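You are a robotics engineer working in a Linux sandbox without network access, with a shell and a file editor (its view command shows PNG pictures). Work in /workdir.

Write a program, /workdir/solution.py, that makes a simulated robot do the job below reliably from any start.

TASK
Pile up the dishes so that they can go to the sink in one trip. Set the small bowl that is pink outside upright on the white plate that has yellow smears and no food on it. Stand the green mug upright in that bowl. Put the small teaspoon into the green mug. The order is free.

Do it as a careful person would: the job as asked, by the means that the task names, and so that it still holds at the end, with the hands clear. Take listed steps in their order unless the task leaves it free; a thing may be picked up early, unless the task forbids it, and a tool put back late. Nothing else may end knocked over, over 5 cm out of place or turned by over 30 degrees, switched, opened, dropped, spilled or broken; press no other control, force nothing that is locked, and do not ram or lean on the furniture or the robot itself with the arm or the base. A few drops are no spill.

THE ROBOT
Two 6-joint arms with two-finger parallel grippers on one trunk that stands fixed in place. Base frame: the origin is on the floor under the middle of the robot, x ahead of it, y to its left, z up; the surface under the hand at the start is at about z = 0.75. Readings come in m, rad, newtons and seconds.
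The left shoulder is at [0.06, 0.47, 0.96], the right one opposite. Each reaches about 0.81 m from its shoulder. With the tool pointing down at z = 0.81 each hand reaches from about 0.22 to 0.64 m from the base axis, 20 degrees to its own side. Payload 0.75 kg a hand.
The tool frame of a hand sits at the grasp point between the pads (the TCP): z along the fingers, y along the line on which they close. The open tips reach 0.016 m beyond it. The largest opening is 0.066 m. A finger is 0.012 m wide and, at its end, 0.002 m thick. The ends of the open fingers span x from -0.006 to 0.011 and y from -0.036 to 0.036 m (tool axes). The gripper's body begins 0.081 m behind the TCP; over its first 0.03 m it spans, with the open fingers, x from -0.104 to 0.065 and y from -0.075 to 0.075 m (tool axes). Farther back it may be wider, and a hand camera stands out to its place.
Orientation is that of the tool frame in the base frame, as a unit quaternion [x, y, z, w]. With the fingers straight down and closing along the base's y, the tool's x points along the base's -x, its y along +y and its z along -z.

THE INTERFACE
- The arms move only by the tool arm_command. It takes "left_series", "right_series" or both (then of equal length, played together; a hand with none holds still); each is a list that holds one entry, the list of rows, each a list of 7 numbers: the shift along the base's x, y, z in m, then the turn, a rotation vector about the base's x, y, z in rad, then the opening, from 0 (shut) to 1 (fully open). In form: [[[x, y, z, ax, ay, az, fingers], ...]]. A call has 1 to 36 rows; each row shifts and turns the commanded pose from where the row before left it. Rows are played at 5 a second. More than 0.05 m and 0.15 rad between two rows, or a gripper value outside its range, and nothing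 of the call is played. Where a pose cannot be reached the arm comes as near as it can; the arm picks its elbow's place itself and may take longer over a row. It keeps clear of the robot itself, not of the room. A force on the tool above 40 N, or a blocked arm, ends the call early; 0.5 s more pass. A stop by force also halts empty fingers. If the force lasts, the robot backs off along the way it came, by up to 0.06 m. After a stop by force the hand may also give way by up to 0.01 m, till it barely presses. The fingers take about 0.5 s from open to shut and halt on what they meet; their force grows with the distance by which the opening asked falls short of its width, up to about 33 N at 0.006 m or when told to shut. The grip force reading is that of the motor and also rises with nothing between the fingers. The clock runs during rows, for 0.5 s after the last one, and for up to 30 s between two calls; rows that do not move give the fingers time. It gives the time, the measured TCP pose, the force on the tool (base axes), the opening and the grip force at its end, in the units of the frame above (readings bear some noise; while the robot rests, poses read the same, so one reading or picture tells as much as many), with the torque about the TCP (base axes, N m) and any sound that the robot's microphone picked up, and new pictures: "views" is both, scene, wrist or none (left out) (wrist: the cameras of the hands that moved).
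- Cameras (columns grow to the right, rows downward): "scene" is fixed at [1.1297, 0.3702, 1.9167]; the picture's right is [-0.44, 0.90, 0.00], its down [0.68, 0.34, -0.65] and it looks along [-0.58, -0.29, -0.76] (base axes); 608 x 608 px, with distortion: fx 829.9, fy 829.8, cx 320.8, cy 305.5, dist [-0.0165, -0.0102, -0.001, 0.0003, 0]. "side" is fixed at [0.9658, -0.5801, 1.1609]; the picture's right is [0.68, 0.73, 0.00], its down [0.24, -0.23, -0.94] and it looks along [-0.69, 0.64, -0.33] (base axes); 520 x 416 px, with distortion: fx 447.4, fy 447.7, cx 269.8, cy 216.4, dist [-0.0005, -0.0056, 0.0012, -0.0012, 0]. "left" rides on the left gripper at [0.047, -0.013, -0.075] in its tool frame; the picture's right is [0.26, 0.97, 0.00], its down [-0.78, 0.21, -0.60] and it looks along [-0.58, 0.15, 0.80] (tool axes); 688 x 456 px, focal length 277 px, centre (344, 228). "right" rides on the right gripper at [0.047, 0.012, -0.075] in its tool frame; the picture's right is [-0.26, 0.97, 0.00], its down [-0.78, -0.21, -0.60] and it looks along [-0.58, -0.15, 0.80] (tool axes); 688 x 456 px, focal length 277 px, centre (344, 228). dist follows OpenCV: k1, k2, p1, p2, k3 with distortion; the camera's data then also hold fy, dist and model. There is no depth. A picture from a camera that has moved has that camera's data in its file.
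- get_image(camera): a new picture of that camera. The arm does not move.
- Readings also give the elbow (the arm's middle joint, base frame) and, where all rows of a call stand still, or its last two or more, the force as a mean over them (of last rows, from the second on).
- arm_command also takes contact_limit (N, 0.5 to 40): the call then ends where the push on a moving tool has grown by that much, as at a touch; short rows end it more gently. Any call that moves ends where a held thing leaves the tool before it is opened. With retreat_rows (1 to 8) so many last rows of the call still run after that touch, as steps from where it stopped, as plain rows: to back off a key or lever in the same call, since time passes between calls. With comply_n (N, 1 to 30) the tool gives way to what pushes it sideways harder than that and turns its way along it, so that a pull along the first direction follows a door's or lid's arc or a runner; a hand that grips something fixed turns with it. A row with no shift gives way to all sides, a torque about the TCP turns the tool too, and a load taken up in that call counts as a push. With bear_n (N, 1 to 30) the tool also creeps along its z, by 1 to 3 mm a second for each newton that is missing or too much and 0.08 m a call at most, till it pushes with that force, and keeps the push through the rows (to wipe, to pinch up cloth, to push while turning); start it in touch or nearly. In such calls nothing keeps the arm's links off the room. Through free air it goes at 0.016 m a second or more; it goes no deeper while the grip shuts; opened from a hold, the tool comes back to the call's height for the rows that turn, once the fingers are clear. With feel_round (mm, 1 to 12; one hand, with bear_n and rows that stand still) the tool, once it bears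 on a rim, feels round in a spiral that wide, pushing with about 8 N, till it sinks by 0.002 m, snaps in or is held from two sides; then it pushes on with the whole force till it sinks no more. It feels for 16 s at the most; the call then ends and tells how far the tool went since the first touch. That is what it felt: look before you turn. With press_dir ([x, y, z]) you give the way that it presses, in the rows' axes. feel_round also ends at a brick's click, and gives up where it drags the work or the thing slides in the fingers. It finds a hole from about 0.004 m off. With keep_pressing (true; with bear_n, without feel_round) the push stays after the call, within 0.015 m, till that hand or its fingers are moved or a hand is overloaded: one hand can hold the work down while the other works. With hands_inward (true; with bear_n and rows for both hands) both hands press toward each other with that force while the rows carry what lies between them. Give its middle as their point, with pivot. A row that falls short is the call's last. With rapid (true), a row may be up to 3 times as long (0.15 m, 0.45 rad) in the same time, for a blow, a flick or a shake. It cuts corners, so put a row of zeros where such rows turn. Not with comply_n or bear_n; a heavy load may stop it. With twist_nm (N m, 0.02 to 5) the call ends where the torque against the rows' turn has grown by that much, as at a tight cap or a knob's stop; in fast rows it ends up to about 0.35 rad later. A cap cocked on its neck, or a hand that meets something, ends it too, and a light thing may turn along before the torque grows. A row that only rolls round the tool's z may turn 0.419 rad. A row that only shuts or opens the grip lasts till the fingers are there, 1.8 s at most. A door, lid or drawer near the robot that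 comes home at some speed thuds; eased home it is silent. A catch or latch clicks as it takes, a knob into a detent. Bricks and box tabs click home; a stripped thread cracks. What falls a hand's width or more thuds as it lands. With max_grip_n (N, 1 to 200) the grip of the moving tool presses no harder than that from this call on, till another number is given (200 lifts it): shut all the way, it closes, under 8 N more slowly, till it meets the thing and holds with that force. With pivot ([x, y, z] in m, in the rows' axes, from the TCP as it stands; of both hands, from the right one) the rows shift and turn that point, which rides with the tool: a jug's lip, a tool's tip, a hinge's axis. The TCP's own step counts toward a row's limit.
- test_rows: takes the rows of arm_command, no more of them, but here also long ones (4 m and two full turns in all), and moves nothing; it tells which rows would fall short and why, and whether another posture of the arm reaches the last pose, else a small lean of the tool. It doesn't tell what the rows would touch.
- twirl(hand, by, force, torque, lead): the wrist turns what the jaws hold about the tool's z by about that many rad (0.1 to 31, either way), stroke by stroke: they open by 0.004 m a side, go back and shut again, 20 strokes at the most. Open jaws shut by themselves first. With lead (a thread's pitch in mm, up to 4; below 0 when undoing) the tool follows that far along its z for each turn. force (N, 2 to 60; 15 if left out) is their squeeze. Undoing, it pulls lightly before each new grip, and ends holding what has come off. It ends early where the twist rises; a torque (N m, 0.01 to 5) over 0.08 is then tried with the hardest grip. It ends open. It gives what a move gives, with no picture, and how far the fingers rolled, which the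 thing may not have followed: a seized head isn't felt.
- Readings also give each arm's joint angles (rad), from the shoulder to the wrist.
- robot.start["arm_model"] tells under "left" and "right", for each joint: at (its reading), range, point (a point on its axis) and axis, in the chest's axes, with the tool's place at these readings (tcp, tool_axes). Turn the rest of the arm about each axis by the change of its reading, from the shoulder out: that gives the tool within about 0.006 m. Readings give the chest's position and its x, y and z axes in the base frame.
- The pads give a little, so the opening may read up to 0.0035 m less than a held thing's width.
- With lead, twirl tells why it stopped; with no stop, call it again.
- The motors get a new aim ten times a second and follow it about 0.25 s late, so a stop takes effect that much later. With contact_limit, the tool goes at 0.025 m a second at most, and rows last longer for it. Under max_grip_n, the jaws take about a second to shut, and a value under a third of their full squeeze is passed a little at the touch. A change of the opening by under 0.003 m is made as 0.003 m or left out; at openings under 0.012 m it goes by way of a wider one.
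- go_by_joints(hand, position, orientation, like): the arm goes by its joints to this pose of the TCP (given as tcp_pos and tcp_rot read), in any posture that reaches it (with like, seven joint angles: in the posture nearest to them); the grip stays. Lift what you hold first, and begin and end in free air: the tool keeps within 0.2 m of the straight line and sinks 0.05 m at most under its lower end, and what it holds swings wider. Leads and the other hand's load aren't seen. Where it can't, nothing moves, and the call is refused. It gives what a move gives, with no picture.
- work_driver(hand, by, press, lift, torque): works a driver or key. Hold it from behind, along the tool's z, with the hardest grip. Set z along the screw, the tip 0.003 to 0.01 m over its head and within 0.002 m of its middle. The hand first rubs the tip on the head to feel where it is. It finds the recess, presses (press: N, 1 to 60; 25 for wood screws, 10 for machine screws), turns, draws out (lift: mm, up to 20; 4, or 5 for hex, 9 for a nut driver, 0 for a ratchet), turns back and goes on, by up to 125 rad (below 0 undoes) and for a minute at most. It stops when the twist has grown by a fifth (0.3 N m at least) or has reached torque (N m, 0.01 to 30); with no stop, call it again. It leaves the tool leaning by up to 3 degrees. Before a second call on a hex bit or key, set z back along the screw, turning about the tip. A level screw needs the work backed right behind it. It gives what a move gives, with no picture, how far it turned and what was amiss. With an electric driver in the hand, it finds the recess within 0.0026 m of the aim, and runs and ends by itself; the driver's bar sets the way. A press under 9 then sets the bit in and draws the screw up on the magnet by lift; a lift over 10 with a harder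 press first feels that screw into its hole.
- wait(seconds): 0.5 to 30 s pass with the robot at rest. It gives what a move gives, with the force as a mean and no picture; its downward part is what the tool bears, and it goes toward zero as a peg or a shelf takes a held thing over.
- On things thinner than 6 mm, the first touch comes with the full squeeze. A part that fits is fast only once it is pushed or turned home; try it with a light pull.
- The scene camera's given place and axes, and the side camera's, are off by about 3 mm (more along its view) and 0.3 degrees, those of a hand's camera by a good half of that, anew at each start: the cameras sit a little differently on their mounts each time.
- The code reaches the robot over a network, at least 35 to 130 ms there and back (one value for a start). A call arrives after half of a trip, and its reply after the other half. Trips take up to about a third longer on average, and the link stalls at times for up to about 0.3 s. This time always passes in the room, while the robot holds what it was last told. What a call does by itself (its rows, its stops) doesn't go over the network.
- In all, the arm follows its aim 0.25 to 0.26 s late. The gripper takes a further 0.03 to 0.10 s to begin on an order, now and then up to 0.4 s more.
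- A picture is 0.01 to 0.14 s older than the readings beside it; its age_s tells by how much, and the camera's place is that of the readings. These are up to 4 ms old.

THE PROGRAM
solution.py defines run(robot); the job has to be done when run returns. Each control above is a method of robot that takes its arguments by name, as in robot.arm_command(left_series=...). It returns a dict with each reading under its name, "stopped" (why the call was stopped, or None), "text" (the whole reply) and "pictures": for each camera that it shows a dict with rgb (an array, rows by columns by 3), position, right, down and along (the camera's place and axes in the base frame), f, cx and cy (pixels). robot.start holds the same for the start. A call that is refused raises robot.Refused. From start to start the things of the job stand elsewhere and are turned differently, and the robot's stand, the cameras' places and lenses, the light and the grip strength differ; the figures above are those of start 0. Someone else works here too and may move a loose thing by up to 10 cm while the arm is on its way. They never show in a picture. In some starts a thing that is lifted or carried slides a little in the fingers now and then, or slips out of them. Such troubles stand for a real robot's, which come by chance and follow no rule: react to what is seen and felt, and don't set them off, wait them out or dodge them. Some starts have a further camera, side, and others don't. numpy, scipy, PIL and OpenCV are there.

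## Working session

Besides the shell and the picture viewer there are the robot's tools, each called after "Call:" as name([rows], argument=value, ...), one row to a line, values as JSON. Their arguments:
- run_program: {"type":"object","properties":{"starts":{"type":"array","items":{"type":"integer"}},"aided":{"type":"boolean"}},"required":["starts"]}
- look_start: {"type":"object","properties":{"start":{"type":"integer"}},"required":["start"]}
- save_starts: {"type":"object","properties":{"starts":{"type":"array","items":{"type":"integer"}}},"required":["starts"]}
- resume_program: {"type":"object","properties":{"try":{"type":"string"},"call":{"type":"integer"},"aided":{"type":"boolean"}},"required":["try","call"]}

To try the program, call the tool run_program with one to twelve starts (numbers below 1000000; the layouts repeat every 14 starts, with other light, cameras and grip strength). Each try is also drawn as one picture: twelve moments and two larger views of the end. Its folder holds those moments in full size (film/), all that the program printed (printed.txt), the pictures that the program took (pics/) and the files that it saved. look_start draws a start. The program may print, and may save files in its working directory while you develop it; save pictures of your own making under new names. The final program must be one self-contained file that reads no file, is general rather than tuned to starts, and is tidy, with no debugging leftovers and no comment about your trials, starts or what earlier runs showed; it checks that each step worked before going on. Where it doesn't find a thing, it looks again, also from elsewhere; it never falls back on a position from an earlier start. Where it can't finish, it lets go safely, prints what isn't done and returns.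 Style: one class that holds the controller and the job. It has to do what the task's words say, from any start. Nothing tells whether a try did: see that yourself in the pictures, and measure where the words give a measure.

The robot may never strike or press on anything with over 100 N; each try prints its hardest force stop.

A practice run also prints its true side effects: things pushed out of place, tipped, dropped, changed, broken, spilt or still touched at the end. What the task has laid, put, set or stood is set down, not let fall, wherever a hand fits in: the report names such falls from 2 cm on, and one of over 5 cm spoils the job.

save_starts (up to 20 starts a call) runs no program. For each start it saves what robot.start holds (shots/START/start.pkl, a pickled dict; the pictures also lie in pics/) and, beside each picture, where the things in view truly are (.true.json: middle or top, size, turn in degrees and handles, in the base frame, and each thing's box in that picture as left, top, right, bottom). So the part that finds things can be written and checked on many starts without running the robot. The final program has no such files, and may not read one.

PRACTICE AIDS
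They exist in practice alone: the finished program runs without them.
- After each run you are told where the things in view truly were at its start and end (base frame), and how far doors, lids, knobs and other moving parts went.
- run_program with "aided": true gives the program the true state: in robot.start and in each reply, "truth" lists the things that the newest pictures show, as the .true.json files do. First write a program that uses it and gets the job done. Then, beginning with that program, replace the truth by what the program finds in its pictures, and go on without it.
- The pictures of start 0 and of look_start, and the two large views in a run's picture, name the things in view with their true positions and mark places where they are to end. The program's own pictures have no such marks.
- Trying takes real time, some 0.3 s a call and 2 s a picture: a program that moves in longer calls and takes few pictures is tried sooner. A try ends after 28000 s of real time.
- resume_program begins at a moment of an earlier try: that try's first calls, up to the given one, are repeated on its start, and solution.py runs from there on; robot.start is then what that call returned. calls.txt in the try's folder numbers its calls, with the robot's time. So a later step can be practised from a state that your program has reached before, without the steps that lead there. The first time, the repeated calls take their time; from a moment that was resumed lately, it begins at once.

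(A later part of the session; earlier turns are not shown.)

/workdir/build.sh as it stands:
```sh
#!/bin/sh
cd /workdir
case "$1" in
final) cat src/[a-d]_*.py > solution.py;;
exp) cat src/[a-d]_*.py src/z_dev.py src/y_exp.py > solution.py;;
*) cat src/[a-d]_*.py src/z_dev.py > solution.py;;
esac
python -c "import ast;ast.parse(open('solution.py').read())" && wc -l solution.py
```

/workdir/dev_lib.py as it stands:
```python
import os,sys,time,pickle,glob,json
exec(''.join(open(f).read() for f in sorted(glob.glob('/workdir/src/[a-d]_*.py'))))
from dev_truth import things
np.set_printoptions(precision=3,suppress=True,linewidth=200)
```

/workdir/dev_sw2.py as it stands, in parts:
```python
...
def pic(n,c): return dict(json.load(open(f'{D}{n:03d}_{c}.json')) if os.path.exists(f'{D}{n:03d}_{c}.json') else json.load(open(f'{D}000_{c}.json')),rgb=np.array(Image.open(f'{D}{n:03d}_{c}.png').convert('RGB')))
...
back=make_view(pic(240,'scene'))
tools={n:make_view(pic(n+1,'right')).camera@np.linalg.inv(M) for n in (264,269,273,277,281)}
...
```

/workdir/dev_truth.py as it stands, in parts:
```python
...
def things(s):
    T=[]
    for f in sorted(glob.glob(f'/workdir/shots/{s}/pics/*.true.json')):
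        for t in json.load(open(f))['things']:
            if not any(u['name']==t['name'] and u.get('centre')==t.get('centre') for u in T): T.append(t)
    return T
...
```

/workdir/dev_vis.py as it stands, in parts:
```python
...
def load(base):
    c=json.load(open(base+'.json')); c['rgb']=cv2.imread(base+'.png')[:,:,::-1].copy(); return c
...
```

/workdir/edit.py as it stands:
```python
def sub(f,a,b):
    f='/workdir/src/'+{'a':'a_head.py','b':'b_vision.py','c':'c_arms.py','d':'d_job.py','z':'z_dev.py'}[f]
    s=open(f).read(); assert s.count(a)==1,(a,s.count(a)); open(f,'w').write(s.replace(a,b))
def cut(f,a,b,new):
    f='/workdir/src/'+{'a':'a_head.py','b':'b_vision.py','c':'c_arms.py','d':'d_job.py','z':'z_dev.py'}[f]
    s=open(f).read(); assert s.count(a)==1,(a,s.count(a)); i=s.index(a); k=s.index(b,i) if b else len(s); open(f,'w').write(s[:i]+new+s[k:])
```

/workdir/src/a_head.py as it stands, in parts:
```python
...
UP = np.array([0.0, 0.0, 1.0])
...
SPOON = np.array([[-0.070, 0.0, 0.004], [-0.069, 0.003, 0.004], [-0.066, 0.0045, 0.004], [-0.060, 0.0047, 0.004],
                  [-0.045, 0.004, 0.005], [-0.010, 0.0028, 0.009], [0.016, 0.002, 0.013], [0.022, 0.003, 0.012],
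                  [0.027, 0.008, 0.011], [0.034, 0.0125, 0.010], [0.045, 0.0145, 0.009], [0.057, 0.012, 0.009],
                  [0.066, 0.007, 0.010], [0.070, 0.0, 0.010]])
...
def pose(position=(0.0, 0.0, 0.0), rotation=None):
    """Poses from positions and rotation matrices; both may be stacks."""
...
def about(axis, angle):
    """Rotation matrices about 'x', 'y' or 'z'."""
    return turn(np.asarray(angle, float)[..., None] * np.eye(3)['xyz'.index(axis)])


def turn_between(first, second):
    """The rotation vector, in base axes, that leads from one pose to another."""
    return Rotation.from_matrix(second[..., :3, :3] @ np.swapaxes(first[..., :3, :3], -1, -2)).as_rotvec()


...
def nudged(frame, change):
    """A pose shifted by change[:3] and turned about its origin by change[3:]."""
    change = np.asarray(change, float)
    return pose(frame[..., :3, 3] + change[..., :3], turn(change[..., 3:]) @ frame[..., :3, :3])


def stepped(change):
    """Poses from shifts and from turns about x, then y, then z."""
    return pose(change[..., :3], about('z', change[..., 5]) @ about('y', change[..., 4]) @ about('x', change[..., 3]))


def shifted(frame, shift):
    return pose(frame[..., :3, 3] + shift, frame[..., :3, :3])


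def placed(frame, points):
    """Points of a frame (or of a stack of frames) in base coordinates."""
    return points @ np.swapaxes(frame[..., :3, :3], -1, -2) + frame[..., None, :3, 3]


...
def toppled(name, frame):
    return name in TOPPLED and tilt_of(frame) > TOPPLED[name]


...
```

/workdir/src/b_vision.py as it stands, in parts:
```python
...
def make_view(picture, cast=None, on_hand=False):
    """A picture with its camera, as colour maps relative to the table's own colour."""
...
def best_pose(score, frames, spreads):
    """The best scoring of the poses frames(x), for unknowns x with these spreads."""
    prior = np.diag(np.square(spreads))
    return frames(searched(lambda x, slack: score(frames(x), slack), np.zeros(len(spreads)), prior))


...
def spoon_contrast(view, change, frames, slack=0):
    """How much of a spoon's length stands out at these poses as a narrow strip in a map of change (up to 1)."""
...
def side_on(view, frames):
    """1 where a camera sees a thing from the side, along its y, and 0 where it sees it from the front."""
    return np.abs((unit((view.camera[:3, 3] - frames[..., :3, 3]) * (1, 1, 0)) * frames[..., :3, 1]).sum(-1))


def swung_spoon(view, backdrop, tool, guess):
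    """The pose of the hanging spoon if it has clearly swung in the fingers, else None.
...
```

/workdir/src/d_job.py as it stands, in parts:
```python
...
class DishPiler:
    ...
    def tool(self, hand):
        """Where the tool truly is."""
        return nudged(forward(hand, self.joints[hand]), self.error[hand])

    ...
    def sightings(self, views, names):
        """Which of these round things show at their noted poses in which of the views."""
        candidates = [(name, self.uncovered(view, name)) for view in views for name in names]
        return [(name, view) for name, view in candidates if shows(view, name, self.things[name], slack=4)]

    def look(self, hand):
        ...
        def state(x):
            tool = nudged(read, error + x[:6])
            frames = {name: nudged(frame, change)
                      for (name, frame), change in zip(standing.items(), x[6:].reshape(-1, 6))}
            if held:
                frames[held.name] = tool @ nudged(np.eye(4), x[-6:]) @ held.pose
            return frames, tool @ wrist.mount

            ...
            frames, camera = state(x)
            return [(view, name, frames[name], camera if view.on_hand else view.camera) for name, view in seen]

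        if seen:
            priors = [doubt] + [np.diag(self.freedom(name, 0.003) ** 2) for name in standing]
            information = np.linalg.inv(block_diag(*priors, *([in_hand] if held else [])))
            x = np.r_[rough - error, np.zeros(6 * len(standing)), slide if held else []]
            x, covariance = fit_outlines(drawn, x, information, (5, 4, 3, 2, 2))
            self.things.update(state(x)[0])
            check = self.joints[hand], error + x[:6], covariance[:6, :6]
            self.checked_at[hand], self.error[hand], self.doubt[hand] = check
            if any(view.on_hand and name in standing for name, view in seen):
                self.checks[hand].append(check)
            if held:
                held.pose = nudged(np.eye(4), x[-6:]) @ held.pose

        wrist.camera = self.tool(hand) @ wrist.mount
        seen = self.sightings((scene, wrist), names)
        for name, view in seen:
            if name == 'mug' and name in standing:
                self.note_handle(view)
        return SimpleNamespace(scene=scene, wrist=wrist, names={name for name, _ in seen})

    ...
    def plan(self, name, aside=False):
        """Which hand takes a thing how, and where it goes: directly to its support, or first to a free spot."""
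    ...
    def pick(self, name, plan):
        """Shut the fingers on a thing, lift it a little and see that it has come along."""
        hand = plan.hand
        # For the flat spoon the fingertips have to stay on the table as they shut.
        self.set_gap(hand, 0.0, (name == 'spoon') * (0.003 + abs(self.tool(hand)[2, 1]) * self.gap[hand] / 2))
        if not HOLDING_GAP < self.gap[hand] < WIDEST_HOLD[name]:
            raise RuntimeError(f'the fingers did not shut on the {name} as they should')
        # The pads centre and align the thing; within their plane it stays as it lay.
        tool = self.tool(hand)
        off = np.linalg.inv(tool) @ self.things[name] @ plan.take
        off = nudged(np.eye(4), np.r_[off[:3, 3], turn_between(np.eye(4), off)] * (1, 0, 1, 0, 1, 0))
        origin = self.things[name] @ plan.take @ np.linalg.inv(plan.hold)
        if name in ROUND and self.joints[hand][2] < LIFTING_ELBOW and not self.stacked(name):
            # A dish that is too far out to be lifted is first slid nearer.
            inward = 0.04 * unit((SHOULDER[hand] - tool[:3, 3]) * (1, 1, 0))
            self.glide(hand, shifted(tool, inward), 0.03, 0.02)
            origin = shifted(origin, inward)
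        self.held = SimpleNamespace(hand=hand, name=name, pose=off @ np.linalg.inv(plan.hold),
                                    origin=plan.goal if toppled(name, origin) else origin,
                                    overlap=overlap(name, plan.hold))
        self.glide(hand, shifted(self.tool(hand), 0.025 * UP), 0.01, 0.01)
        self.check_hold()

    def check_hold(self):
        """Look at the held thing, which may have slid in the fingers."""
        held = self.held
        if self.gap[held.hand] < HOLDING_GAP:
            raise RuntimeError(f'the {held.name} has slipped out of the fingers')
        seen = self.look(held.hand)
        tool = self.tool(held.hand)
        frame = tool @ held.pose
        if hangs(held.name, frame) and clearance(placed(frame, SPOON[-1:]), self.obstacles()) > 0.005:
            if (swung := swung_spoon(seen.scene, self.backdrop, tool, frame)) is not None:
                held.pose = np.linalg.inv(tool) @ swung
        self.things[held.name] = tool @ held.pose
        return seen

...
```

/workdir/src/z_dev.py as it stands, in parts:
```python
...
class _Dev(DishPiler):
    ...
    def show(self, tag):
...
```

```bash
cd /workdir && grep -n "def " src/b_vision.py && sed -n '/^def swung_spoon/,/^def [a-z_]*(/p' src/b_vision.py && cat dev_sw4.py | head -80 && cat src/z_dev.py
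```

```text
4:def project(view, points, camera=None):
19:def pixel_index(view, pixels):
26:def disc(radius):
30:def make_view(picture, cast=None, on_hand=False):
73:def without(view, hidden):
79:def behind(view, things, margin=2):
86:def within_bowl(view, frame):
92:def edge_votes(view, colour, slack):
109:def rim_points(name, count):
113:def outward(pixels):
119:def wall_points(name, count):
127:def end_for_end(name, frames, camera):
133:def rim_votes(view, name, frames, slack, camera, count):
146:def evidence(view, name, frames, slack, camera=None, count=32):
170:def outline(view, name, frame, camera, count=96):
193:def edge_offsets(view, colour, pixels, normals, reach):
205:def fit_outlines(sightings, start, information, reaches=(7, 5, 4, 3, 2, 2)):
216:        def drawn(changed):
236:def peaks(frames, scores, least, distance, most=6):
246:def best_poses(view, name, frames, step):
254:def refined(view, name, frame, freedom):
262:def merit(view, name, frame):
269:def smeared(view, frame):
283:def covered(view, points, margin=0):
292:def silhouette(view, name, frame, margin=0):
300:def handle_evidence(view, frame):
310:def spoon_points(along, across, margin=0.0):
317:def spoon_evidence(view, frames, grain, slack=0, head_only=False):
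328:    def at(points):
336:    def odd(values):
339:    def metal(index):
350:def find_spoons(view, area):
369:def edges_along(view, pixels, along, slack):
376:def spoon_edges(view, frames, slack):
387:def searched(score, start, covariance):
398:def best_pose(score, frames, spreads):
404:def joint_evidence(views, name, frames, slack):
410:def rocked(views, name, frame, prior):
412:    def frames(changes):
418:def fitted_spoon(view, frame, spreads):
420:    def score(frames, slack):
431:def spoon_contrast(view, change, frames, slack=0):
442:    def at(picture, way):
451:def side_on(view, frames):
456:def swung_spoon(view, backdrop, tool, guess):
463:    def fit(swing):
474:def spoon_in_mug(view, mug):
491:def shows(view, name, frame, slack=3):
500:def on_level(area, step):
505:def around(frame, reach):
509:def find_round(view, name, area):
515:def find_toppled(view, name):
535:def find_painted(view, painted, radius, height, distance):
546:def as_obstacles(frames, radius, height):
550:def find_jugs(view):
554:def find_clutter(view):
565:def marks_under(view, name, frame, spots):
574:def unseen(view, points):
def swung_spoon(view, backdrop, tool, guess):
    """The pose of the hanging spoon if it has clearly swung in the fingers, else None.
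    `backdrop` is an earlier view of the same camera."""
    change = np.abs(view.maps['dark'] - backdrop.maps['dark']).clip(0, 0.3)
    along = (placed(tool, 0.012 * UP[None])[0] - guess[:3, 3]) @ guess[:3, 0]
    pinch = pose((along, 0.0, np.interp(along, SPOON[:, 0], SPOON[:, 2])))

    def fit(swing):
        spreads = np.array([0.005, 0.004, 0.004, 0.15, swing, 0.03])
        most = 2.5 * spreads
        frame = best_pose(lambda frames, slack: spoon_contrast(view, change, frames, (slack - 1) // 2),
                          lambda x: guess @ pinch @ stepped(np.clip(x, -most, most)) @ np.linalg.inv(pinch), spreads)
        return frame, spoon_contrast(view, change, frame)

    frame, score = fit(0.25)
    return frame if side_on(view, tool) > 0.4 and score > max(fit(0.03)[1] + 0.2, 0.35) else None


def spoon_in_mug(view, mug):
from dev_view import *
from multiprocessing import Pool
D=pickle.load(open('/tmp/swing.pkl','rb'))
def one(i):
    d=D[i]; back=make_view(d['back']); view=make_view(d['view'],back.cast); tool=d['tool']; guess=tool@d['taken']
    t=d['truth']; dirn=unit(np.array(t['centre'])-t['handles'][0])
    true=np.degrees(np.arctan2(np.cross(guess[:3,0],dirn)@guess[:3,1],guess[:3,0]@dirn))
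    change = np.abs(view.maps['dark'] - back.maps['dark']).clip(0, 0.3)
    along = (placed(tool, 0.012 * UP[None])[0] - guess[:3, 3]) @ guess[:3, 0]
    pinch = pose((along, 0.0, np.interp(along, SPOON[:, 0], SPOON[:, 2])))
    def fit(swing,roll):
        spreads = np.array([0.005, 0.004, 0.004, 0.15, swing, 0.03])
        most = 2.5 * spreads
        tail=pose(rotation=about('x',roll)@about('y',0.11*abs(np.sin(roll))))@np.linalg.inv(pinch)
        frame = best_pose(lambda frames, slack: spoon_contrast(view, change, frames, (slack - 1) // 2),
                          lambda x: guess @ pinch @ stepped(np.clip(x, -most, most)) @ tail, spreads)
        return float(spoon_contrast(view, change, frame)),np.degrees(np.arctan2(np.cross(guess[:3,0],frame[:3,0])@guess[:3,1],guess[:3,0]@frame[:3,0])),1000*np.linalg.norm(placed(frame,0.007*UP[None])[0]-t['centre'])
    r=[fit(0.03,0),fit(0.25,0)]
    if d['gap']<0.0035: r+=[max(fit(s,a) for a in (-np.pi/2,np.pi/2)) for s in (0.03,0.25)]
    else: r+=r
    return (d['run'],d['n'],d['gap'],side_on(view,tool),true,1000*np.linalg.norm(placed(guess,0.007*UP[None])[0]-t['centre']),r)
if __name__=='__main__':
    with Pool(2) as p: O=p.map(one,range(len(D)))
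    pickle.dump(O,open('/tmp/swing2.pkl','wb'))
    for o in O:
        r=o[6]
        if abs(o[4])>15 or r[1][0]-r[0][0]>0.1 or r[3][0]-r[2][0]>0.1: print(o[0],o[1],'g%.4f side %.2f true %.0f off %.0f'%o[2:6],' | '.join('%.2f %.0f° %.0fmm'%x for x in r))
    E=np.array([[x[0] for x in o[6]] for o in O if o[2]<0.0035]); print('edge',len(E),np.percentile(E,[10,50,90],axis=0))
    E=np.array([[x[0] for x in o[6]] for o in O if o[2]>=0.0035]); print('flat',len(E),np.percentile(E,[10,50,90],axis=0))
    print('off',np.percentile([o[5] for o in O],[10,50,90,99]))


# ---- dev tail
import copy as _copy, pickle as _pickle, traceback as _tb, time as _time
np.set_printoptions(precision=3, suppress=True, linewidth=200)
_NM = {'curry plate': 'plate', 'small bowl': 'bowl', 'mug': 'mug', 'teaspoon': 'spoon'}


class _Spy:
    def __init__(s, robot):
        s.r = robot; s.start = robot.start; s.Refused = robot.Refused; s.n = 0; s.log = []; s.truth = {}; s.inhand = None; s.last = robot.start
        s.keep('start', {}, robot.start)

    def keep(s, name, kw, rep):
        small = {k: v for k, v in rep.items() if k != 'pictures'}
        small['pictures'] = {c: {k: v for k, v in p.items() if k != 'rgb'} for c, p in (rep.get('pictures') or {}).items()}
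        s.log.append((s.n, name, kw, small)); s.last = rep if "clock" in rep else s.last
        T = rep.get('truth')
        if isinstance(T, dict): T = T.get('things')
        for t in T or []:
            if t['name'] in _NM and not (t['name'] == 'mug' and abs(t['yaw'] - 110) < 0.2 and t['centre'][0] > 0.6): s.truth[_NM[t['name']]] = t
        if rep.get('stopped'): print(s.n, 'STOPPED', rep['stopped'][:70])
        job = getattr(s, 'job', None) if 'job' in vars(s) else None
        if job and job.held and 'clock' in rep and job.held.name in s.truth:
            h, t = job.held.hand, s.truth[job.held.name]
            job.take_readings(rep); tool = job.tool(h)
            c = (np.array(t['centre']) - tool[:3, 3]) @ tool[:3, :3] * 1000
            now = np.r_[c, job.gap[h] * 4000]
            if s.inhand is None or s.inhand[0] is not job.held: s.inhand = (job.held, now)
            if np.abs(now - s.inhand[1]).max() > 7: print(s.n, 'SLIDE', job.held.name, np.round(now - s.inhand[1])[:3], 'g%.4f T%d z%.3f' % (job.gap[h], t['tilt'], t['centre'][2]))
            s.inhand = (job.held, now)

    def __getattr__(s, name):
        def call(**kw):
            s.n += 1
            rep = getattr(s.r, name)(**kw); s.keep(name, kw, rep); return rep
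        return call


class _Dev(DishPiler):
    snaps = []

    def state(self):
        return _copy.deepcopy({k: v for k, v in vars(self).items() if k not in ('robot', 'plan', 'backdrop')})

    def show(self, tag):
        out = []
        for n, f in self.things.items():
            t = self.robot.truth.get(n)
            held = self.held and self.held.name == n
            if held or tag == 'SURVEY' or n == getattr(self, 'now', None):
                s = '%s%s (%.3f %.3f %.3f t%.0f)' % (n[0], '*' if held else '', *f[:3, 3], tilt_of(f))
                if t:
                    c = placed(f, np.array([{'plate': (0, 0, .014), 'bowl': (0, 0, .031), 'mug': (.019, 0, .0475), 'spoon': (0, 0, .007)}[n]]))[0]
                    s += '[%.0f %.0f %.0f T%d]' % (*(1000 * (c - t['centre'])), t['tilt'])
                out.append(s)
        print(self.robot.n, '%.0fs' % self.robot.last['clock'], tag, ' '.join(out))

    def look(self, hand):
        before, n = self.state(), self.robot.n
        seen = super().look(hand)
        if self.held: self.things[self.held.name] = self.tool(hand) @ self.held.pose
        self.snaps.append(('look', hand, n, before, self.state(), dict(self.robot.truth)))
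        self.show('look %s S:%s W:%s e%s r%s g%.4f' % (hand[0], ''.join(sorted(x[0] for x in seen.names)), '',
                  np.round(self.error[hand][:3] * 1000).astype(int).tolist(), np.round(np.degrees(self.error[hand][3:]), 1).tolist(), self.gap[hand]))
        return seen

    def survey(self):
        for hand in HANDS:
            self.park(hand)
        before, n = self.state(), self.robot.n
        out = super().survey()
        self.snaps.append(('survey', None, n, before, self.state(), dict(self.robot.truth)))
        self.show('SURVEY')
        return out

    def sight(self, hand, name, height_known=False):
        before, n = self.state(), self.robot.n
        try:
            super().sight(hand, name, height_known)
        finally:
            if name == 'spoon':
                self.snaps.append(('sight', hand, n, before, self.state(), dict(self.robot.truth)))
                self.show('sight z%.3f' % self.tool(hand)[2, 3])

    def undone(self):
        out = super().undone(); print('UNDONE', out); return out

    def plan(self, name, aside=False):
        p = super().plan(name, aside); self.now = name
        if p.way == 'push': print('PLAN push', p.hand, '%.2f' % p.cost, p.tools[0, :3, 3], p.tools[-1, :3, 3], p.tools[0, :3, 2]); return p
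        print('PLAN', name, p.hand, '%.2f' % p.cost, p.way, 'elbow %.2f' % self.solve(p.hand, self.things[name] @ p.take)[2], 'tilt %.0f %.0f' % (180 - tilt_of(self.things[name] @ p.hold), 180 - tilt_of(p.goal @ p.hold)), 'along %.0f skew %.0f' % (1000 * placed(p.hold, 0.016 * UP[None])[0, 0], np.degrees(turn_between(p.hold, p.take)[2])) if name == 'spoon' else '')
        return p

    def land(self, hand, expected, beyond):
        n = self.robot.n
        out = super().land(hand, expected, beyond)
        print(self.robot.n, 'land', np.round([1000 * (e[3][hand + '_tcp_pos'][2] + self.error[hand][2] - expected) for e in self.robot.log if e[0] >= n and 'clock' in e[3]], 1))
        return out

    def settle(self, hand, goal, tolerance=0.003):
        n = self.robot.n; e0 = np.linalg.norm(goal[:3, 3] - self.tool(hand)[:3, 3])
        super().settle(hand, goal, tolerance)
        self.snaps.append(('settle', e0, self.robot.n - n, np.linalg.norm(goal[:3, 3] - self.tool(hand)[:3, 3]), tolerance))


_Job = _Dev


def run(robot):
    spy = _Spy(robot); t0 = _time.time()
    try:
        spy.job = _Job(spy); spy.job.run()
    except Exception:
        print(_tb.format_exc()[-900:])
    print(' ' * 2600); print('TILTS', {k[0]: v['tilt'] for k, v in spy.truth.items()})
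    print('END calls', spy.n, 'clock', spy.last['clock'], 'cpu %.0f' % _time.process_time())
    _pickle.dump((spy.log, _Dev.snaps), open('log.pkl', 'wb'))
```

```bash
cd /workdir && cat edit.py && ls -la /tmp/swing*.pkl && python - <<'E'
import pickle, numpy as np
O=pickle.load(open('/tmp/swing2.pkl','rb'))
print(len(O))
for o in O:
    r=o[6]
    gain=r[1][0]-r[0][0]
    old = o[3]>0.4 and r[1][0]>max(r[0][0]+0.2,0.35)
    new = o[3]>0.4 and r[1][0]>max(r[0][0]+max(0.2,0.6*abs(np.radians(r[1][1]))),0.35)
    if abs(o[4])>12 or old or gain>0.15: print(o[0],o[1],'g%.4f side %.2f true %.0f off %.0f'%o[2:6],' | '.join('%.2f %.0f° %.0fmm'%x for x in r[:2]),'old',old,'new',new)
E
cat dev_z2.py; sed -n 385,402p src/b_vision.py; sed -n 488,499p src/b_vision.py
```

```text
def sub(f,a,b):
    f='/workdir/src/'+{'a':'a_head.py','b':'b_vision.py','c':'c_arms.py','d':'d_job.py','z':'z_dev.py'}[f]
    s=open(f).read(); assert s.count(a)==1,(a,s.count(a)); open(f,'w').write(s.replace(a,b))
def cut(f,a,b,new):
    f='/workdir/src/'+{'a':'a_head.py','b':'b_vision.py','c':'c_arms.py','d':'d_job.py','z':'z_dev.py'}[f]
    s=open(f).read(); assert s.count(a)==1,(a,s.count(a)); i=s.index(a); k=s.index(b,i) if b else len(s); open(f,'w').write(s[:i]+new+s[k:])
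-rw-r--r-- 1 agent agent 483850036 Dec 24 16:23 /tmp/swing.pkl
-rw-r--r-- 1 agent agent     50148 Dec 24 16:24 /tmp/swing2.pkl
218
025_start96 97 g0.0014 side 0.94 true 20 off 26 0.07 -1° 27mm | 0.59 17° 14mm old True new True
025_start96 100 g0.0014 side 0.97 true 20 off 25 0.28 4° 19mm | 0.49 23° 12mm old True new False
028_start110 127 g0.0014 side 0.94 true -7 off 10 0.54 -4° 6mm | 0.77 -12° 14mm old True new True
030_start119 99 g0.0015 side 0.78 true -2 off 6 0.58 2° 14mm | 0.77 22° 14mm old False new False
030_start124 89 g0.0012 side 0.65 true 25 off 26 0.22 4° 22mm | 0.71 21° 12mm old True new True
030_start124 93 g0.0012 side 0.71 true 25 off 28 0.42 4° 21mm | 0.83 24° 11mm old True new True
031_start113 118 g0.0076 side 0.99 true 20 off 20 -0.07 3° 15mm | 0.88 19° 7mm old True new True
031_start113 121 g0.0076 side 0.98 true 22 off 20 0.25 4° 15mm | 0.86 20° 6mm old True new True
044_start119 98 g0.0015 side 0.64 true -5 off 5 0.27 -4° 5mm | 0.45 -36° 17mm old False new False
045_start217 92 g0.0022 side 0.63 true -4 off 11 0.50 -3° 10mm | 0.68 -18° 13mm old False new False
046_start226 178 g0.0015 side 0.77 true -6 off 10 0.39 -4° 6mm | 0.54 -13° 9mm old False new False
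exec(open('dev_sw2.py').read().split('back=')[0])
class R: pass
r=R(); r.start=pickle.load(open('shots/4/start.pkl','rb'))
cur={'scene':pic(83,'scene')}
r.get_image=lambda camera: {'pictures':cur}
j=DishPiler(r); j.park=lambda h:None; j.jugs=np.zeros((0,4)); j.survey()
import copy
ims=[]
for n in (104,111,114,117,227):
  for k in range(4):
    jj=copy.copy(j); jj.things=dict(j.things); jj.error=dict(j.error); jj.doubt=dict(j.doubt); jj.checked_at=dict(j.checked_at); jj.joints=dict(j.joints); jj.checks=copy.deepcopy(j.checks)
    cur.update(scene=pic(n-1,'scene'),right=pic(n,'right'))
    jj.joints['right']=inverse('right',make_view(cur['right']).camera@np.linalg.inv(M))
    jj.error['right']=jj.error['right']+np.random.default_rng(k).normal(size=6)*([0.004]*3+[0.02]*3)
    jj.held=SimpleNamespace(hand='right',name='spoon',pose=np.eye(4))
    e0=jj.error['right']; seen=jj.look('right'); d=jj.error['right']-e0
    ws=[(nm,round(float(evidence(v,nm,jj.things[nm],4,count=80)),2),round(float(rim_votes(v,nm,jj.things[nm],4,v.camera,120)[1].mean()),2)) for nm,v in jj.sightings([seen.wrist],list(jj.standing()))]
    print(n,(1000*d[:3]).round(),np.degrees(d[3:]).round(1),ws)
    if n==111: ims.append(draw(seen.wrist,cur['right']['rgb'],jj.standing()))
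sheet(ims,2)


def searched(score, start, covariance):
    """The best scoring values within a prior, found by ever narrower sampling round the best so far."""
    random, root = np.random.default_rng(0), np.linalg.cholesky(covariance)
    best = np.zeros((1, len(start)))
    for scale, slack, count in ((1.3, 7, 2400), (0.5, 4, 900), (0.3, 4, 500), (0.17, 2, 400), (0.09, 2, 400)):
        steps = scale * random.standard_normal((count, len(start)))
        tries = np.r_[best, best[random.integers(len(best), size=count)] + steps]
        best = tries[np.argsort(0.005 * np.square(tries).sum(1) - score(start + tries @ root.T, slack))[:16]]
    return start + root @ best[:4].mean(0)


def best_pose(score, frames, spreads):
    """The best scoring of the poses frames(x), for unknowns x with these spreads."""
    prior = np.diag(np.square(spreads))
    return frames(searched(lambda x, slack: score(frames(x), slack), np.zeros(len(spreads)), prior))

    return mug @ pose(tips[best] - SPOON[-1, 0] * down, np.c_[down, across, np.cross(down, across)])


def shows(view, name, frame, slack=3):
    """Whether a view bears out a round thing at this pose, as far as it is in sight."""
    facing = frame @ end_for_end(name, frame, view.camera)
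    votes, in_sight, pixels = rim_votes(view, name, facing, slack, view.camera, 120)
    lengths = in_sight * np.linalg.norm(np.roll(pixels, 1, 0) - pixels, axis=1).clip(0, 30)
    return (lengths @ votes > max(120, 0.5 * lengths.sum())
            or evidence(view, name, frame, slack, count=80) > max(0.08, 0.35 * in_sight.mean()))
```

```bash
cd /workdir && PYTHONPATH=/workdir python - <<'E'
from edit import *
cut('b','def swung_spoon(','def spoon_in_mug','''def swung_spoon(view, backdrop, tool, taken, noted):
    """The pose of the hanging spoon if it is clearly not the noted one, else None. The farther it is to have
    swung from the pose as taken, the clearer it has to show. `backdrop` is an earlier view of the same camera."""
    change = np.abs(view.maps['dark'] - backdrop.maps['dark']).clip(0, 0.3)

    def fit(guess, swing):
        along = (placed(tool, 0.012 * UP[None])[0] - guess[:3, 3]) @ guess[:3, 0]
        pinch = pose((along, 0.0, np.interp(along, SPOON[:, 0], SPOON[:, 2])))
        spreads = np.array([0.005, 0.004, 0.004, 0.15, swing, 0.03])
        most = 2.5 * spreads
        frame = best_pose(lambda frames, slack: spoon_contrast(view, change, frames, (slack - 1) // 2),
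                          lambda x: guess @ pinch @ stepped(np.clip(x, -most, most)) @ np.linalg.inv(pinch), spreads)
        return frame, spoon_contrast(view, change, frame)

    frame, score = fit(taken, 0.25)
    margin = max(0.2, 0.6 * np.linalg.norm(frame[:3, 0] - taken[:3, 0]))
    return frame if side_on(view, tool) > 0.4 and score > max(fit(noted, 0.03)[1] + margin, 0.35) else None


''')
sub('d','''swung_spoon(seen.scene, self.backdrop, tool, frame)) is not None''','''swung_spoon(seen.scene, self.backdrop, tool, tool @ held.taken, frame)) is not None''')
sub('d','''        self.held = SimpleNamespace(hand=hand, name=name, pose=off @ np.linalg.inv(plan.hold),
                                    origin=plan.goal if toppled(name, origin) else origin,
                                    overlap=overlap(name, plan.hold))
''','''        taken = off @ np.linalg.inv(plan.hold)
        self.held = SimpleNamespace(hand=hand, name=name, pose=taken, taken=taken, overlap=overlap(name, plan.hold),
                                    origin=plan.goal if toppled(name, origin) else origin)
''')
cut('d','''            self.things.update(state(x)[0])
''','''        for name, view in seen:
            if name == 'mug' and name in standing''','''            frames, wrist.camera = state(x)
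            self.things.update(frames)
            if held:
                held.pose = nudged(np.eye(4), x[-6:]) @ held.pose
            # The hand's fit counts only if what ties the hand to the room still shows after it.
            ties = {name for name, view in self.sightings((scene, wrist), names) if view.on_hand == (name in standing)}
            check = self.joints[hand], error + x[:6], covariance[:6, :6]
            if ties:
                self.checked_at[hand], self.error[hand], self.doubt[hand] = check
            if ties & set(standing):
                self.checks[hand].append(check)

        wrist.camera = self.tool(hand) @ wrist.mount
        seen = self.sightings((scene, wrist), names)
''')
E
sed -n '/    def look(self, hand)/,/# ---- planning/p' src/d_job.py | tail -36; ./build.sh; sed -n 73,90p src/b_vision.py; cat dev_sw2.py
```

```text
            tool = nudged(read, error + x[:6])
            frames = {name: nudged(frame, change)
                      for (name, frame), change in zip(standing.items(), x[6:].reshape(-1, 6))}
            if held:
                frames[held.name] = tool @ nudged(np.eye(4), x[-6:]) @ held.pose
            return frames, tool @ wrist.mount

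        def drawn(x):
            frames, camera = state(x)
            return [(view, name, frames[name], camera if view.on_hand else view.camera) for name, view in seen]

        if seen:
            priors = [doubt] + [np.diag(self.freedom(name, 0.003) ** 2) for name in standing]
            information = np.linalg.inv(block_diag(*priors, *([in_hand] if held else [])))
            x = np.r_[rough - error, np.zeros(6 * len(standing)), slide if held else []]
            x, covariance = fit_outlines(drawn, x, information, (5, 4, 3, 2, 2))
            frames, wrist.camera = state(x)
            self.things.update(frames)
            if held:
                held.pose = nudged(np.eye(4), x[-6:]) @ held.pose
            # The hand's fit counts only if what ties the hand to the room still shows after it.
            ties = {name for name, view in self.sightings((scene, wrist), names) if view.on_hand == (name in standing)}
            check = self.joints[hand], error + x[:6], covariance[:6, :6]
            if ties:
                self.checked_at[hand], self.error[hand], self.doubt[hand] = check
            if ties & set(standing):
                self.checks[hand].append(check)

        wrist.camera = self.tool(hand) @ wrist.mount
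        seen = self.sightings((scene, wrist), names)
        for name, view in seen:
            if name == 'mug' and name in standing:
                self.note_handle(view)
        return SimpleNamespace(scene=scene, wrist=wrist, names={name for name, _ in seen})

    # ---- planning
1974 solution.py
def without(view, hidden):
    """A copy of a view in which these pixels count for nothing."""
    open_to = {colour: mask & ~hidden for colour, mask in view.open_to.items()}
    return SimpleNamespace(**{**vars(view), 'open_to': open_to})


def behind(view, things, margin=2):
    """The view without the pixels that these round things cover."""
    for name, frame in things.items():
        view = without(view, silhouette(view, name, frame, margin))
    return view


def within_bowl(view, frame):
    """The view without the bowl's own wall, which hides the foot of what stands in it."""
    opening = covered(view, placed(frame, rim_points('bowl', 40) * (0.9, 0.9, 1)))
    return without(view, silhouette(view, 'bowl', frame, 2) & ~opening)

from dev_lib import *
from dev_view import draw,sheet
from PIL import Image
D='runs/063_start256/pics/'
def pic(n,c): return dict(json.load(open(f'{D}{n:03d}_{c}.json')) if os.path.exists(f'{D}{n:03d}_{c}.json') else json.load(open(f'{D}000_{c}.json')),rgb=np.array(Image.open(f'{D}{n:03d}_{c}.png').convert('RGB')))
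M=pose((0.047,0.012,-0.075),np.array([[-0.26,0.97,0],[-0.78,-0.21,-0.6],[-0.58,-0.15,0.8]]).T)
M[:3,:3]=Rotation.from_matrix(M[:3,:3]).as_matrix()
back=make_view(pic(240,'scene'))
tools={n:make_view(pic(n+1,'right')).camera@np.linalg.inv(M) for n in (264,269,273,277,281)}
tools[260]=make_view(pic(261,'right')).camera@np.linalg.inv(M)
for n,t in tools.items(): print(n,t[:3,3],'z',t[:3,2],'x',t[:3,0],'tilt',180-tilt_of(t),'side',side_on(back,t))
ims=[]
for n in (269,273,277,281):
    v=make_view(pic(n,'scene'),back.cast)
    change=np.abs(v.maps['dark']-back.maps['dark']).clip(0,0.3)
    c=project(v,tools[n][None,:3,3])[0]
    a=cv2.getRectSubPix(np.ascontiguousarray(pic(n,'scene')['rgb'][...,::-1]),(120,120),(float(c[0]),float(c[1]+15)))
    b=cv2.getRectSubPix((change*850).astype(np.uint8),(120,120),(float(c[0]),float(c[1]+15)))
    ims+= [cv2.resize(a,None,fx=3,fy=3,interpolation=cv2.INTER_CUBIC),cv2.resize(cv2.cvtColor(b,cv2.COLOR_GRAY2BGR),None,fx=3,fy=3,interpolation=cv2.INTER_CUBIC)]
sheet(ims,4)
hold=pose((-0.033,0,0.002))@pose(rotation=about('y',np.pi))@pose((0,0,-0.016))
ims=[]
for n in (269,273,277):
  for dz in (-0.002,-0.008):
    tool=shifted(tools[n],dz*UP); guess=tool@np.linalg.inv(hold)
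    view=make_view(pic(n,'scene'),back.cast)
    change = np.abs(view.maps['dark'] - back.maps['dark']).clip(0, 0.3)
    along = (placed(tool, 0.012 * UP[None])[0] - guess[:3, 3]) @ guess[:3, 0]
    pinch = pose((along, 0.0, np.interp(along, SPOON[:, 0], SPOON[:, 2])))
    def fit(swing):
        spreads = np.array([0.005, 0.004, 0.004, 0.15, swing, 0.03])
        most = 2.5 * spreads
        frame = best_pose(lambda frames, slack: spoon_contrast(view, change, frames, (slack - 1) // 2),
                          lambda x: guess @ pinch @ stepped(np.clip(x, -most, most)) @ np.linalg.inv(pinch), spreads)
        return frame, spoon_contrast(view, change, frame)
    c=project(v,tools[n][None,:3,3])[0]
    for sw in (0.03,0.25):
        f,s=fit(sw); print(n,dz,sw,'score %.2f'%s,np.degrees(turn_between(np.eye(4),np.linalg.inv(guess)@f)).round(),(f-guess)[:3,3])
        im=draw(view,cv2.cvtColor((change*850).astype(np.uint8),cv2.COLOR_GRAY2BGR)//2+pic(n,'scene')['rgb']//2,{'spoon':f},scale=3)
        ims.append(cv2.getRectSubPix(im,(360,360),(3*float(c[0]),3*float(c[1]+15))))
sheet(ims,4)
```

```bash
cd /workdir && python dev_z2.py 2>&1 | tail -22; cat > dev_sw6.py <<'E'
exec(open('dev_sw2.py').read().split('for n,t in tools')[0])
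hold=pose((-0.033,0,0.002))@pose(rotation=about('y',np.pi))@pose((0,0,-0.016))
for n in (264,269,273,277):
  for dz in (-0.002,-0.008,0.016):
    tool=shifted(tools[n],dz*UP); guess=tool@np.linalg.inv(hold)
    view=make_view(pic(n,'scene'),back.cast)
    f=swung_spoon(view,back,tool,guess,guess)
    print(n,dz,None if f is None else np.degrees(turn_between(np.eye(4),np.linalg.inv(guess)@f)).round())
E
python dev_sw6.py
```

```text
104 [0. 0. 0.] [0. 0. 0.] []
104 [0. 0. 0.] [0. 0. 0.] []
104 [0. 0. 0.] [0. 0. 0.] []
104 [0. 0. 0.] [0. 0. 0.] []
111 [0. 0. 0.] [0. 0. 0.] []
111 [0. 0. 0.] [0. 0. 0.] []
111 [0. 0. 0.] [0. 0. 0.] []
111 [0. 0. 0.] [0. 0. 0.] []
114 [0. 0. 0.] [0. 0. 0.] []
114 [0. 0. 0.] [0. 0. 0.] []
114 [0. 0. 0.] [0. 0. 0.] []
114 [0. 0. 0.] [0. 0. 0.] []
117 [0. 0. 0.] [0. 0. 0.] []
117 [0. 0. 0.] [0. 0. 0.] []
117 [0. 0. 0.] [0. 0. 0.] []
117 [0. 0. 0.] [0. 0. 0.] []
227 [0. 0. 0.] [0. 0. 0.] []
227 [0. 0. 0.] [0. 0. 0.] []
227 [0. 0. 0.] [0. 0. 0.] []
227 [0. 0. 0.] [0. 0. 0.] []
264 -0.002 None
264 -0.008 None
264 0.016 None
269 -0.002 None
269 -0.008 None
269 0.016 None
273 -0.002 None
273 -0.008 None
273 0.016 None
277 -0.002 None
277 -0.008 None
277 0.016 None
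```

Call:
run_program(starts=[258,259,260,261,262,263,264,265,266,267,268,269], aided=true)

```text
start 258: the program ran to its end; ended at 228 s after 156 calls; force stops 0; side effects: none; picture: runs/065_start258/film.png
truly, at the start (base frame, m): small bowl middle [0.33, 0.241, 0.781], turned 34.0 degrees; curry plate middle [0.288, -0.006, 0.764], turned -61.0 degrees; mug middle [0.659, 0.148, 0.797], turned 59.0 degrees; teaspoon middle [0.577, -0.072, 0.757], turned -107.0 degrees; toothpick holder middle [0.279, -0.211, 0.764], turned -46.0 degrees; tumbler middle [0.53, 0.445, 0.796], turned -90.0 degrees; holder cap middle [0.255, -0.234, 0.764], turned -49.0 degrees; bread crumb middle [0.61, 0.3, 0.752], turned -90.0 degrees; bread crumb middle [0.617, 0.311, 0.752], turned 10.0 degrees; mug middle [0.665, 0.425, 0.797], turned 110.0 degrees; chicken scrap middle [0.63, -0.282, 0.765], turned -117.0 degrees; water jug middle [0.46, -0.464, 0.859], turned 28.0 degrees
truly, at the end (base frame, m): small bowl middle [0.284, -0.009, 0.786], turned 41.0 degrees; curry plate middle [0.288, -0.006, 0.764], turned -61.0 degrees; mug middle [0.292, -0.012, 0.821], turned -26.0 degrees; teaspoon middle [0.265, 0.006, 0.841], turned -44.0 degrees; jug lid middle [0.482, -0.452, 0.97], turned 28.0 degrees; water jug middle [0.46, -0.464, 0.859], turned 28.0 degrees; yoghurt plate middle [0.296, -0.555, 0.764], turned -15.0 degrees; jug lid middle [0.551, -0.62, 0.997], turned 2.0 degrees; holder cap middle [0.255, -0.234, 0.764], turned -49.0 degrees; water jug middle [0.529, -0.621, 0.869], turned 2.0 degrees; tumbler middle [0.53, 0.445, 0.796], turned -90.0 degrees; toothpick holder middle [0.279, -0.211, 0.764], turned -46.0 degrees
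                                                                                                                                                                                                                                                                                                                                                                                                                                                                                                                                                                                                                                                                                                                                                                                                                                                                                                                                                                                                                                                                                                                                                                                                                                                                                                                                                                                                                                                                                                                                                                                                                                                                                                                                                                                                                                                                                                                                                                                                                                                                                                                                                                                                                                                                                                                                                                                                                                                                                                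                          
TILTS {'b': 0, 'p': 0, 'm': 3, 's': 61}
END calls 156 clock 227.6 cpu 18

start 259: the program ran to its end; ended at 181 s after 121 calls; force stops 0; side effects: none; picture: runs/065_start259/film.png
truly, at the start (base frame, m): small bowl middle [0.257, 0.155, 0.781], turned 169.0 degrees; curry plate middle [0.286, -0.118, 0.764], turned -103.0 degrees; mug middle [0.519, 0.141, 0.797], turned 76.0 degrees; teaspoon middle [0.576, -0.16, 0.757], turned -47.0 degrees; toothpick holder middle [0.279, -0.311, 0.764], turned -46.0 degrees; tumbler middle [0.53, 0.345, 0.796], turned -90.0 degrees; holder cap middle [0.254, -0.334, 0.764], turned -49.0 degrees
truly, at the end (base frame, m): small bowl middle [0.284, -0.123, 0.786], turned -173.0 degrees; curry plate middle [0.286, -0.118, 0.764], turned -103.0 degrees; mug middle [0.294, -0.128, 0.82], turned -25.0 degrees; teaspoon middle [0.254, -0.107, 0.838], turned -44.0 degrees; jug lid middle [0.482, -0.552, 0.97], turned 28.0 degrees; water jug middle [0.46, -0.564, 0.859], turned 28.0 degrees; holder cap middle [0.254, -0.334, 0.764], turned -49.0 degrees; toothpick holder middle [0.279, -0.311, 0.764], turned -46.0 degrees; yoghurt plate middle [0.296, -0.655, 0.764], turned -15.0 degrees; jug lid middle [0.551, -0.72, 0.997], turned 2.0 degrees; tumbler middle [0.53, 0.345, 0.796], turned -90.0 degrees
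                                                                                                                                                                                                                                                                                                                                                                                                                                                                                                                                                                                                                                                                                                                                                                                                                                                                                                                                                                                                                                                                                                                                                                                                                                                                                                                                                                                                                                                                                                                                                                                                                                                                                                                                                                                                                                                                                                                                                                                                                                                                                                                                                                                                                                                                                                                                                                                                                                                                                                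                        
TILTS {'b': 0, 'p': 0, 'm': 11, 's': 101}
END calls 121 clock 180.5 cpu 14

start 260: the program ran to its end; ended at 283 s after 183 calls; force stops 0; side effects: none; picture: runs/065_start260/film.png
truly, at the start (base frame, m): small bowl middle [0.278, 0.146, 0.781], turned 94.0 degrees; curry plate middle [0.34, -0.224, 0.764], turned -120.0 degrees; mug middle [0.648, -0.099, 0.797], turned -139.0 degrees; teaspoon middle [0.621, -0.366, 0.757], turned -176.0 degrees; toothpick holder middle [0.279, -0.411, 0.764], turned -46.0 degrees; holder cap middle [0.255, -0.434, 0.764], turned -49.0 degrees; jug lid middle [0.482, -0.652, 0.97], turned 28.0 degrees; chicken scrap middle [0.63, -0.482, 0.765], turned -117.0 degrees; water jug middle [0.46, -0.664, 0.859], turned 28.0 degrees; chicken bone middle [0.645, -0.489, 0.766], turned -142.0 degrees; tumbler middle [0.53, 0.245, 0.796], turned -90.0 degrees; chicken scrap middle [0.651, -0.509, 0.767], turned -70.0 degrees
truly, at the end (base frame, m): small bowl middle [0.343, -0.215, 0.786], turned 36.0 degrees; curry plate middle [0.34, -0.224, 0.764], turned -120.0 degrees; mug middle [0.342, -0.222, 0.822], turned -91.0 degrees; teaspoon middle [0.333, -0.193, 0.842], turned -50.0 degrees; jug lid middle [0.482, -0.652, 0.97], turned 28.0 degrees; holder cap middle [0.255, -0.434, 0.764], turned -49.0 degrees; toothpick holder middle [0.279, -0.411, 0.764], turned -46.0 degrees; water jug middle [0.46, -0.664, 0.859], turned 28.0 degrees; yoghurt plate middle [0.296, -0.755, 0.764], turned -15.0 degrees
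                                                                                                                                                                                                                                                                                                                                                                                                                                                                                                                                                                                                                                                                                                                                                                                                                                                                                                                                                                                                                                                                                                                                                                                                                                                                                                                                                                                                                                                                                                                                                                                                                                                                                                                                                                                                                                                                                                                                                                                                                                                                                                                                                                                                                                                                                                                                                                                                                                                                                                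                          
TILTS {'b': 0, 'p': 0, 'm': 7, 's': 60}
END calls 183 clock 283.2 cpu 24

start 261: the program ran to its end; ended at 204 s after 127 calls; force stops 0; side effects: none; picture: runs/065_start261/film.png
truly, at the start (base frame, m): small bowl middle [0.328, 0.2, 0.781], turned -44.0 degrees; curry plate middle [0.303, -0.177, 0.764], turned -85.0 degrees; mug middle [0.566, 0.007, 0.797], turned 92.0 degrees; teaspoon middle [0.56, -0.215, 0.757], turned 66.0 degrees; tumbler middle [0.53, 0.295, 0.796], turned -90.0 degrees; toothpick holder middle [0.279, -0.361, 0.764], turned -46.0 degrees; holder cap middle [0.255, -0.384, 0.764], turned -49.0 degrees; bread crumb middle [0.61, 0.15, 0.752], turned -90.0 degrees; bread crumb middle [0.617, 0.161, 0.752], turned 10.0 degrees; mug middle [0.665, 0.275, 0.797], turned 110.0 degrees
truly, at the end (base frame, m): small bowl middle [0.303, -0.182, 0.786], turned 45.0 degrees; curry plate middle [0.303, -0.177, 0.764], turned -85.0 degrees; mug middle [0.3, -0.171, 0.82], turned 110.0 degrees; teaspoon middle [0.321, -0.208, 0.837], turned 118.0 degrees; jug lid middle [0.482, -0.602, 0.97], turned 28.0 degrees; holder cap middle [0.255, -0.384, 0.764], turned -49.0 degrees; toothpick holder middle [0.279, -0.361, 0.764], turned -46.0 degrees; water jug middle [0.46, -0.614, 0.859], turned 28.0 degrees; yoghurt plate middle [0.296, -0.705, 0.764], turned -15.0 degrees; jug lid middle [0.551, -0.77, 0.997], turned 2.0 degrees
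                                                                                                                                                                                                                                                                                                                                                                                                                                                                                                                                                                                                                                                                                                                                                                                                                                                                                                                                                                                                                                                                                                                                                                                                                                                                                                                                                                                                                                                                                                                                                                                                                                                                                                                                                                                                                                                                                                                                                                                                                                                                                                                                                                                                                                                                                                                                                                                                                                                                                                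                         
TILTS {'b': 0, 'p': 0, 'm': 12, 's': 86}
END calls 127 clock 203.5 cpu 18

start 262: the program ran to its end; ended at 167 s after 117 calls; force stops 0; side effects: none; picture: runs/065_start262/film.png
truly, at the start (base frame, m): small bowl middle [0.278, -0.033, 0.781], turned 31.0 degrees; curry plate middle [0.342, -0.304, 0.764], turned 53.0 degrees; mug middle [0.524, -0.231, 0.797], turned -90.0 degrees; teaspoon middle [0.616, -0.245, 0.757], turned 98.0 degrees; tumbler middle [0.53, 0.145, 0.796], turned -90.0 degrees; toothpick holder middle [0.278, -0.511, 0.764], turned -46.0 degrees; holder cap middle [0.254, -0.534, 0.764], turned -49.0 degrees
truly, at the end (base frame, m): small bowl middle [0.344, -0.296, 0.786], turned 1.0 degrees; curry plate middle [0.342, -0.304, 0.764], turned 53.0 degrees; mug middle [0.341, -0.304, 0.822], turned -93.0 degrees; teaspoon middle [0.347, -0.269, 0.845], turned -65.0 degrees; toothpick holder middle [0.278, -0.511, 0.764], turned -46.0 degrees; holder cap middle [0.254, -0.534, 0.764], turned -49.0 degrees; jug lid middle [0.482, -0.752, 0.97], turned 28.0 degrees; water jug middle [0.46, -0.764, 0.859], turned 28.0 degrees
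                                                                                                                                                                                                                                                                                                                                                                                                                                                                                                                                                                                                                                                                                                                                                                                                                                                                                                                                                                                                                                                                                                                                                                                                                                                                                                                                                                                                                                                                                                                                                                                                                                                                                                                                                                                                                                                                                                                                                                                                                                                                                                                                                                                                                                                                                                                                                                                                                                                                                                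                         
TILTS {'b': 0, 'p': 0, 'm': 4, 's': 101}
END calls 117 clock 166.5 cpu 15

start 263: the program ran to its end; ended at 231 s after 157 calls; force stops 0; side effects: none; picture: runs/065_start263/film.png
truly, at the start (base frame, m): small bowl middle [0.422, 0.145, 0.781], turned 34.0 degrees; curry plate middle [0.301, -0.099, 0.764], turned 79.0 degrees; mug middle [0.643, 0.088, 0.797], turned -134.0 degrees; teaspoon middle [0.529, -0.125, 0.757], turned 50.0 degrees; toothpick holder middle [0.279, -0.261, 0.764], turned -46.0 degrees; holder cap middle [0.255, -0.284, 0.764], turned -49.0 degrees
truly, at the end (base frame, m): small bowl middle [0.302, -0.108, 0.786], turned 30.0 degrees; curry plate middle [0.301, -0.099, 0.764], turned 79.0 degrees; mug middle [0.297, -0.115, 0.822], turned -139.0 degrees; teaspoon middle [0.333, -0.095, 0.847], turned 168.0 degrees; jug lid middle [0.482, -0.502, 0.97], turned 28.0 degrees; water jug middle [0.46, -0.514, 0.859], turned 28.0 degrees; yoghurt plate middle [0.296, -0.605, 0.764], turned -15.0 degrees; jug lid middle [0.551, -0.67, 0.997], turned 2.0 degrees; holder cap middle [0.255, -0.284, 0.764], turned -49.0 degrees; toothpick holder middle [0.279, -0.261, 0.764], turned -46.0 degrees; water jug middle [0.529, -0.671, 0.869], turned 2.0 degrees; tumbler middle [0.53, 0.395, 0.796], turned -90.0 degrees
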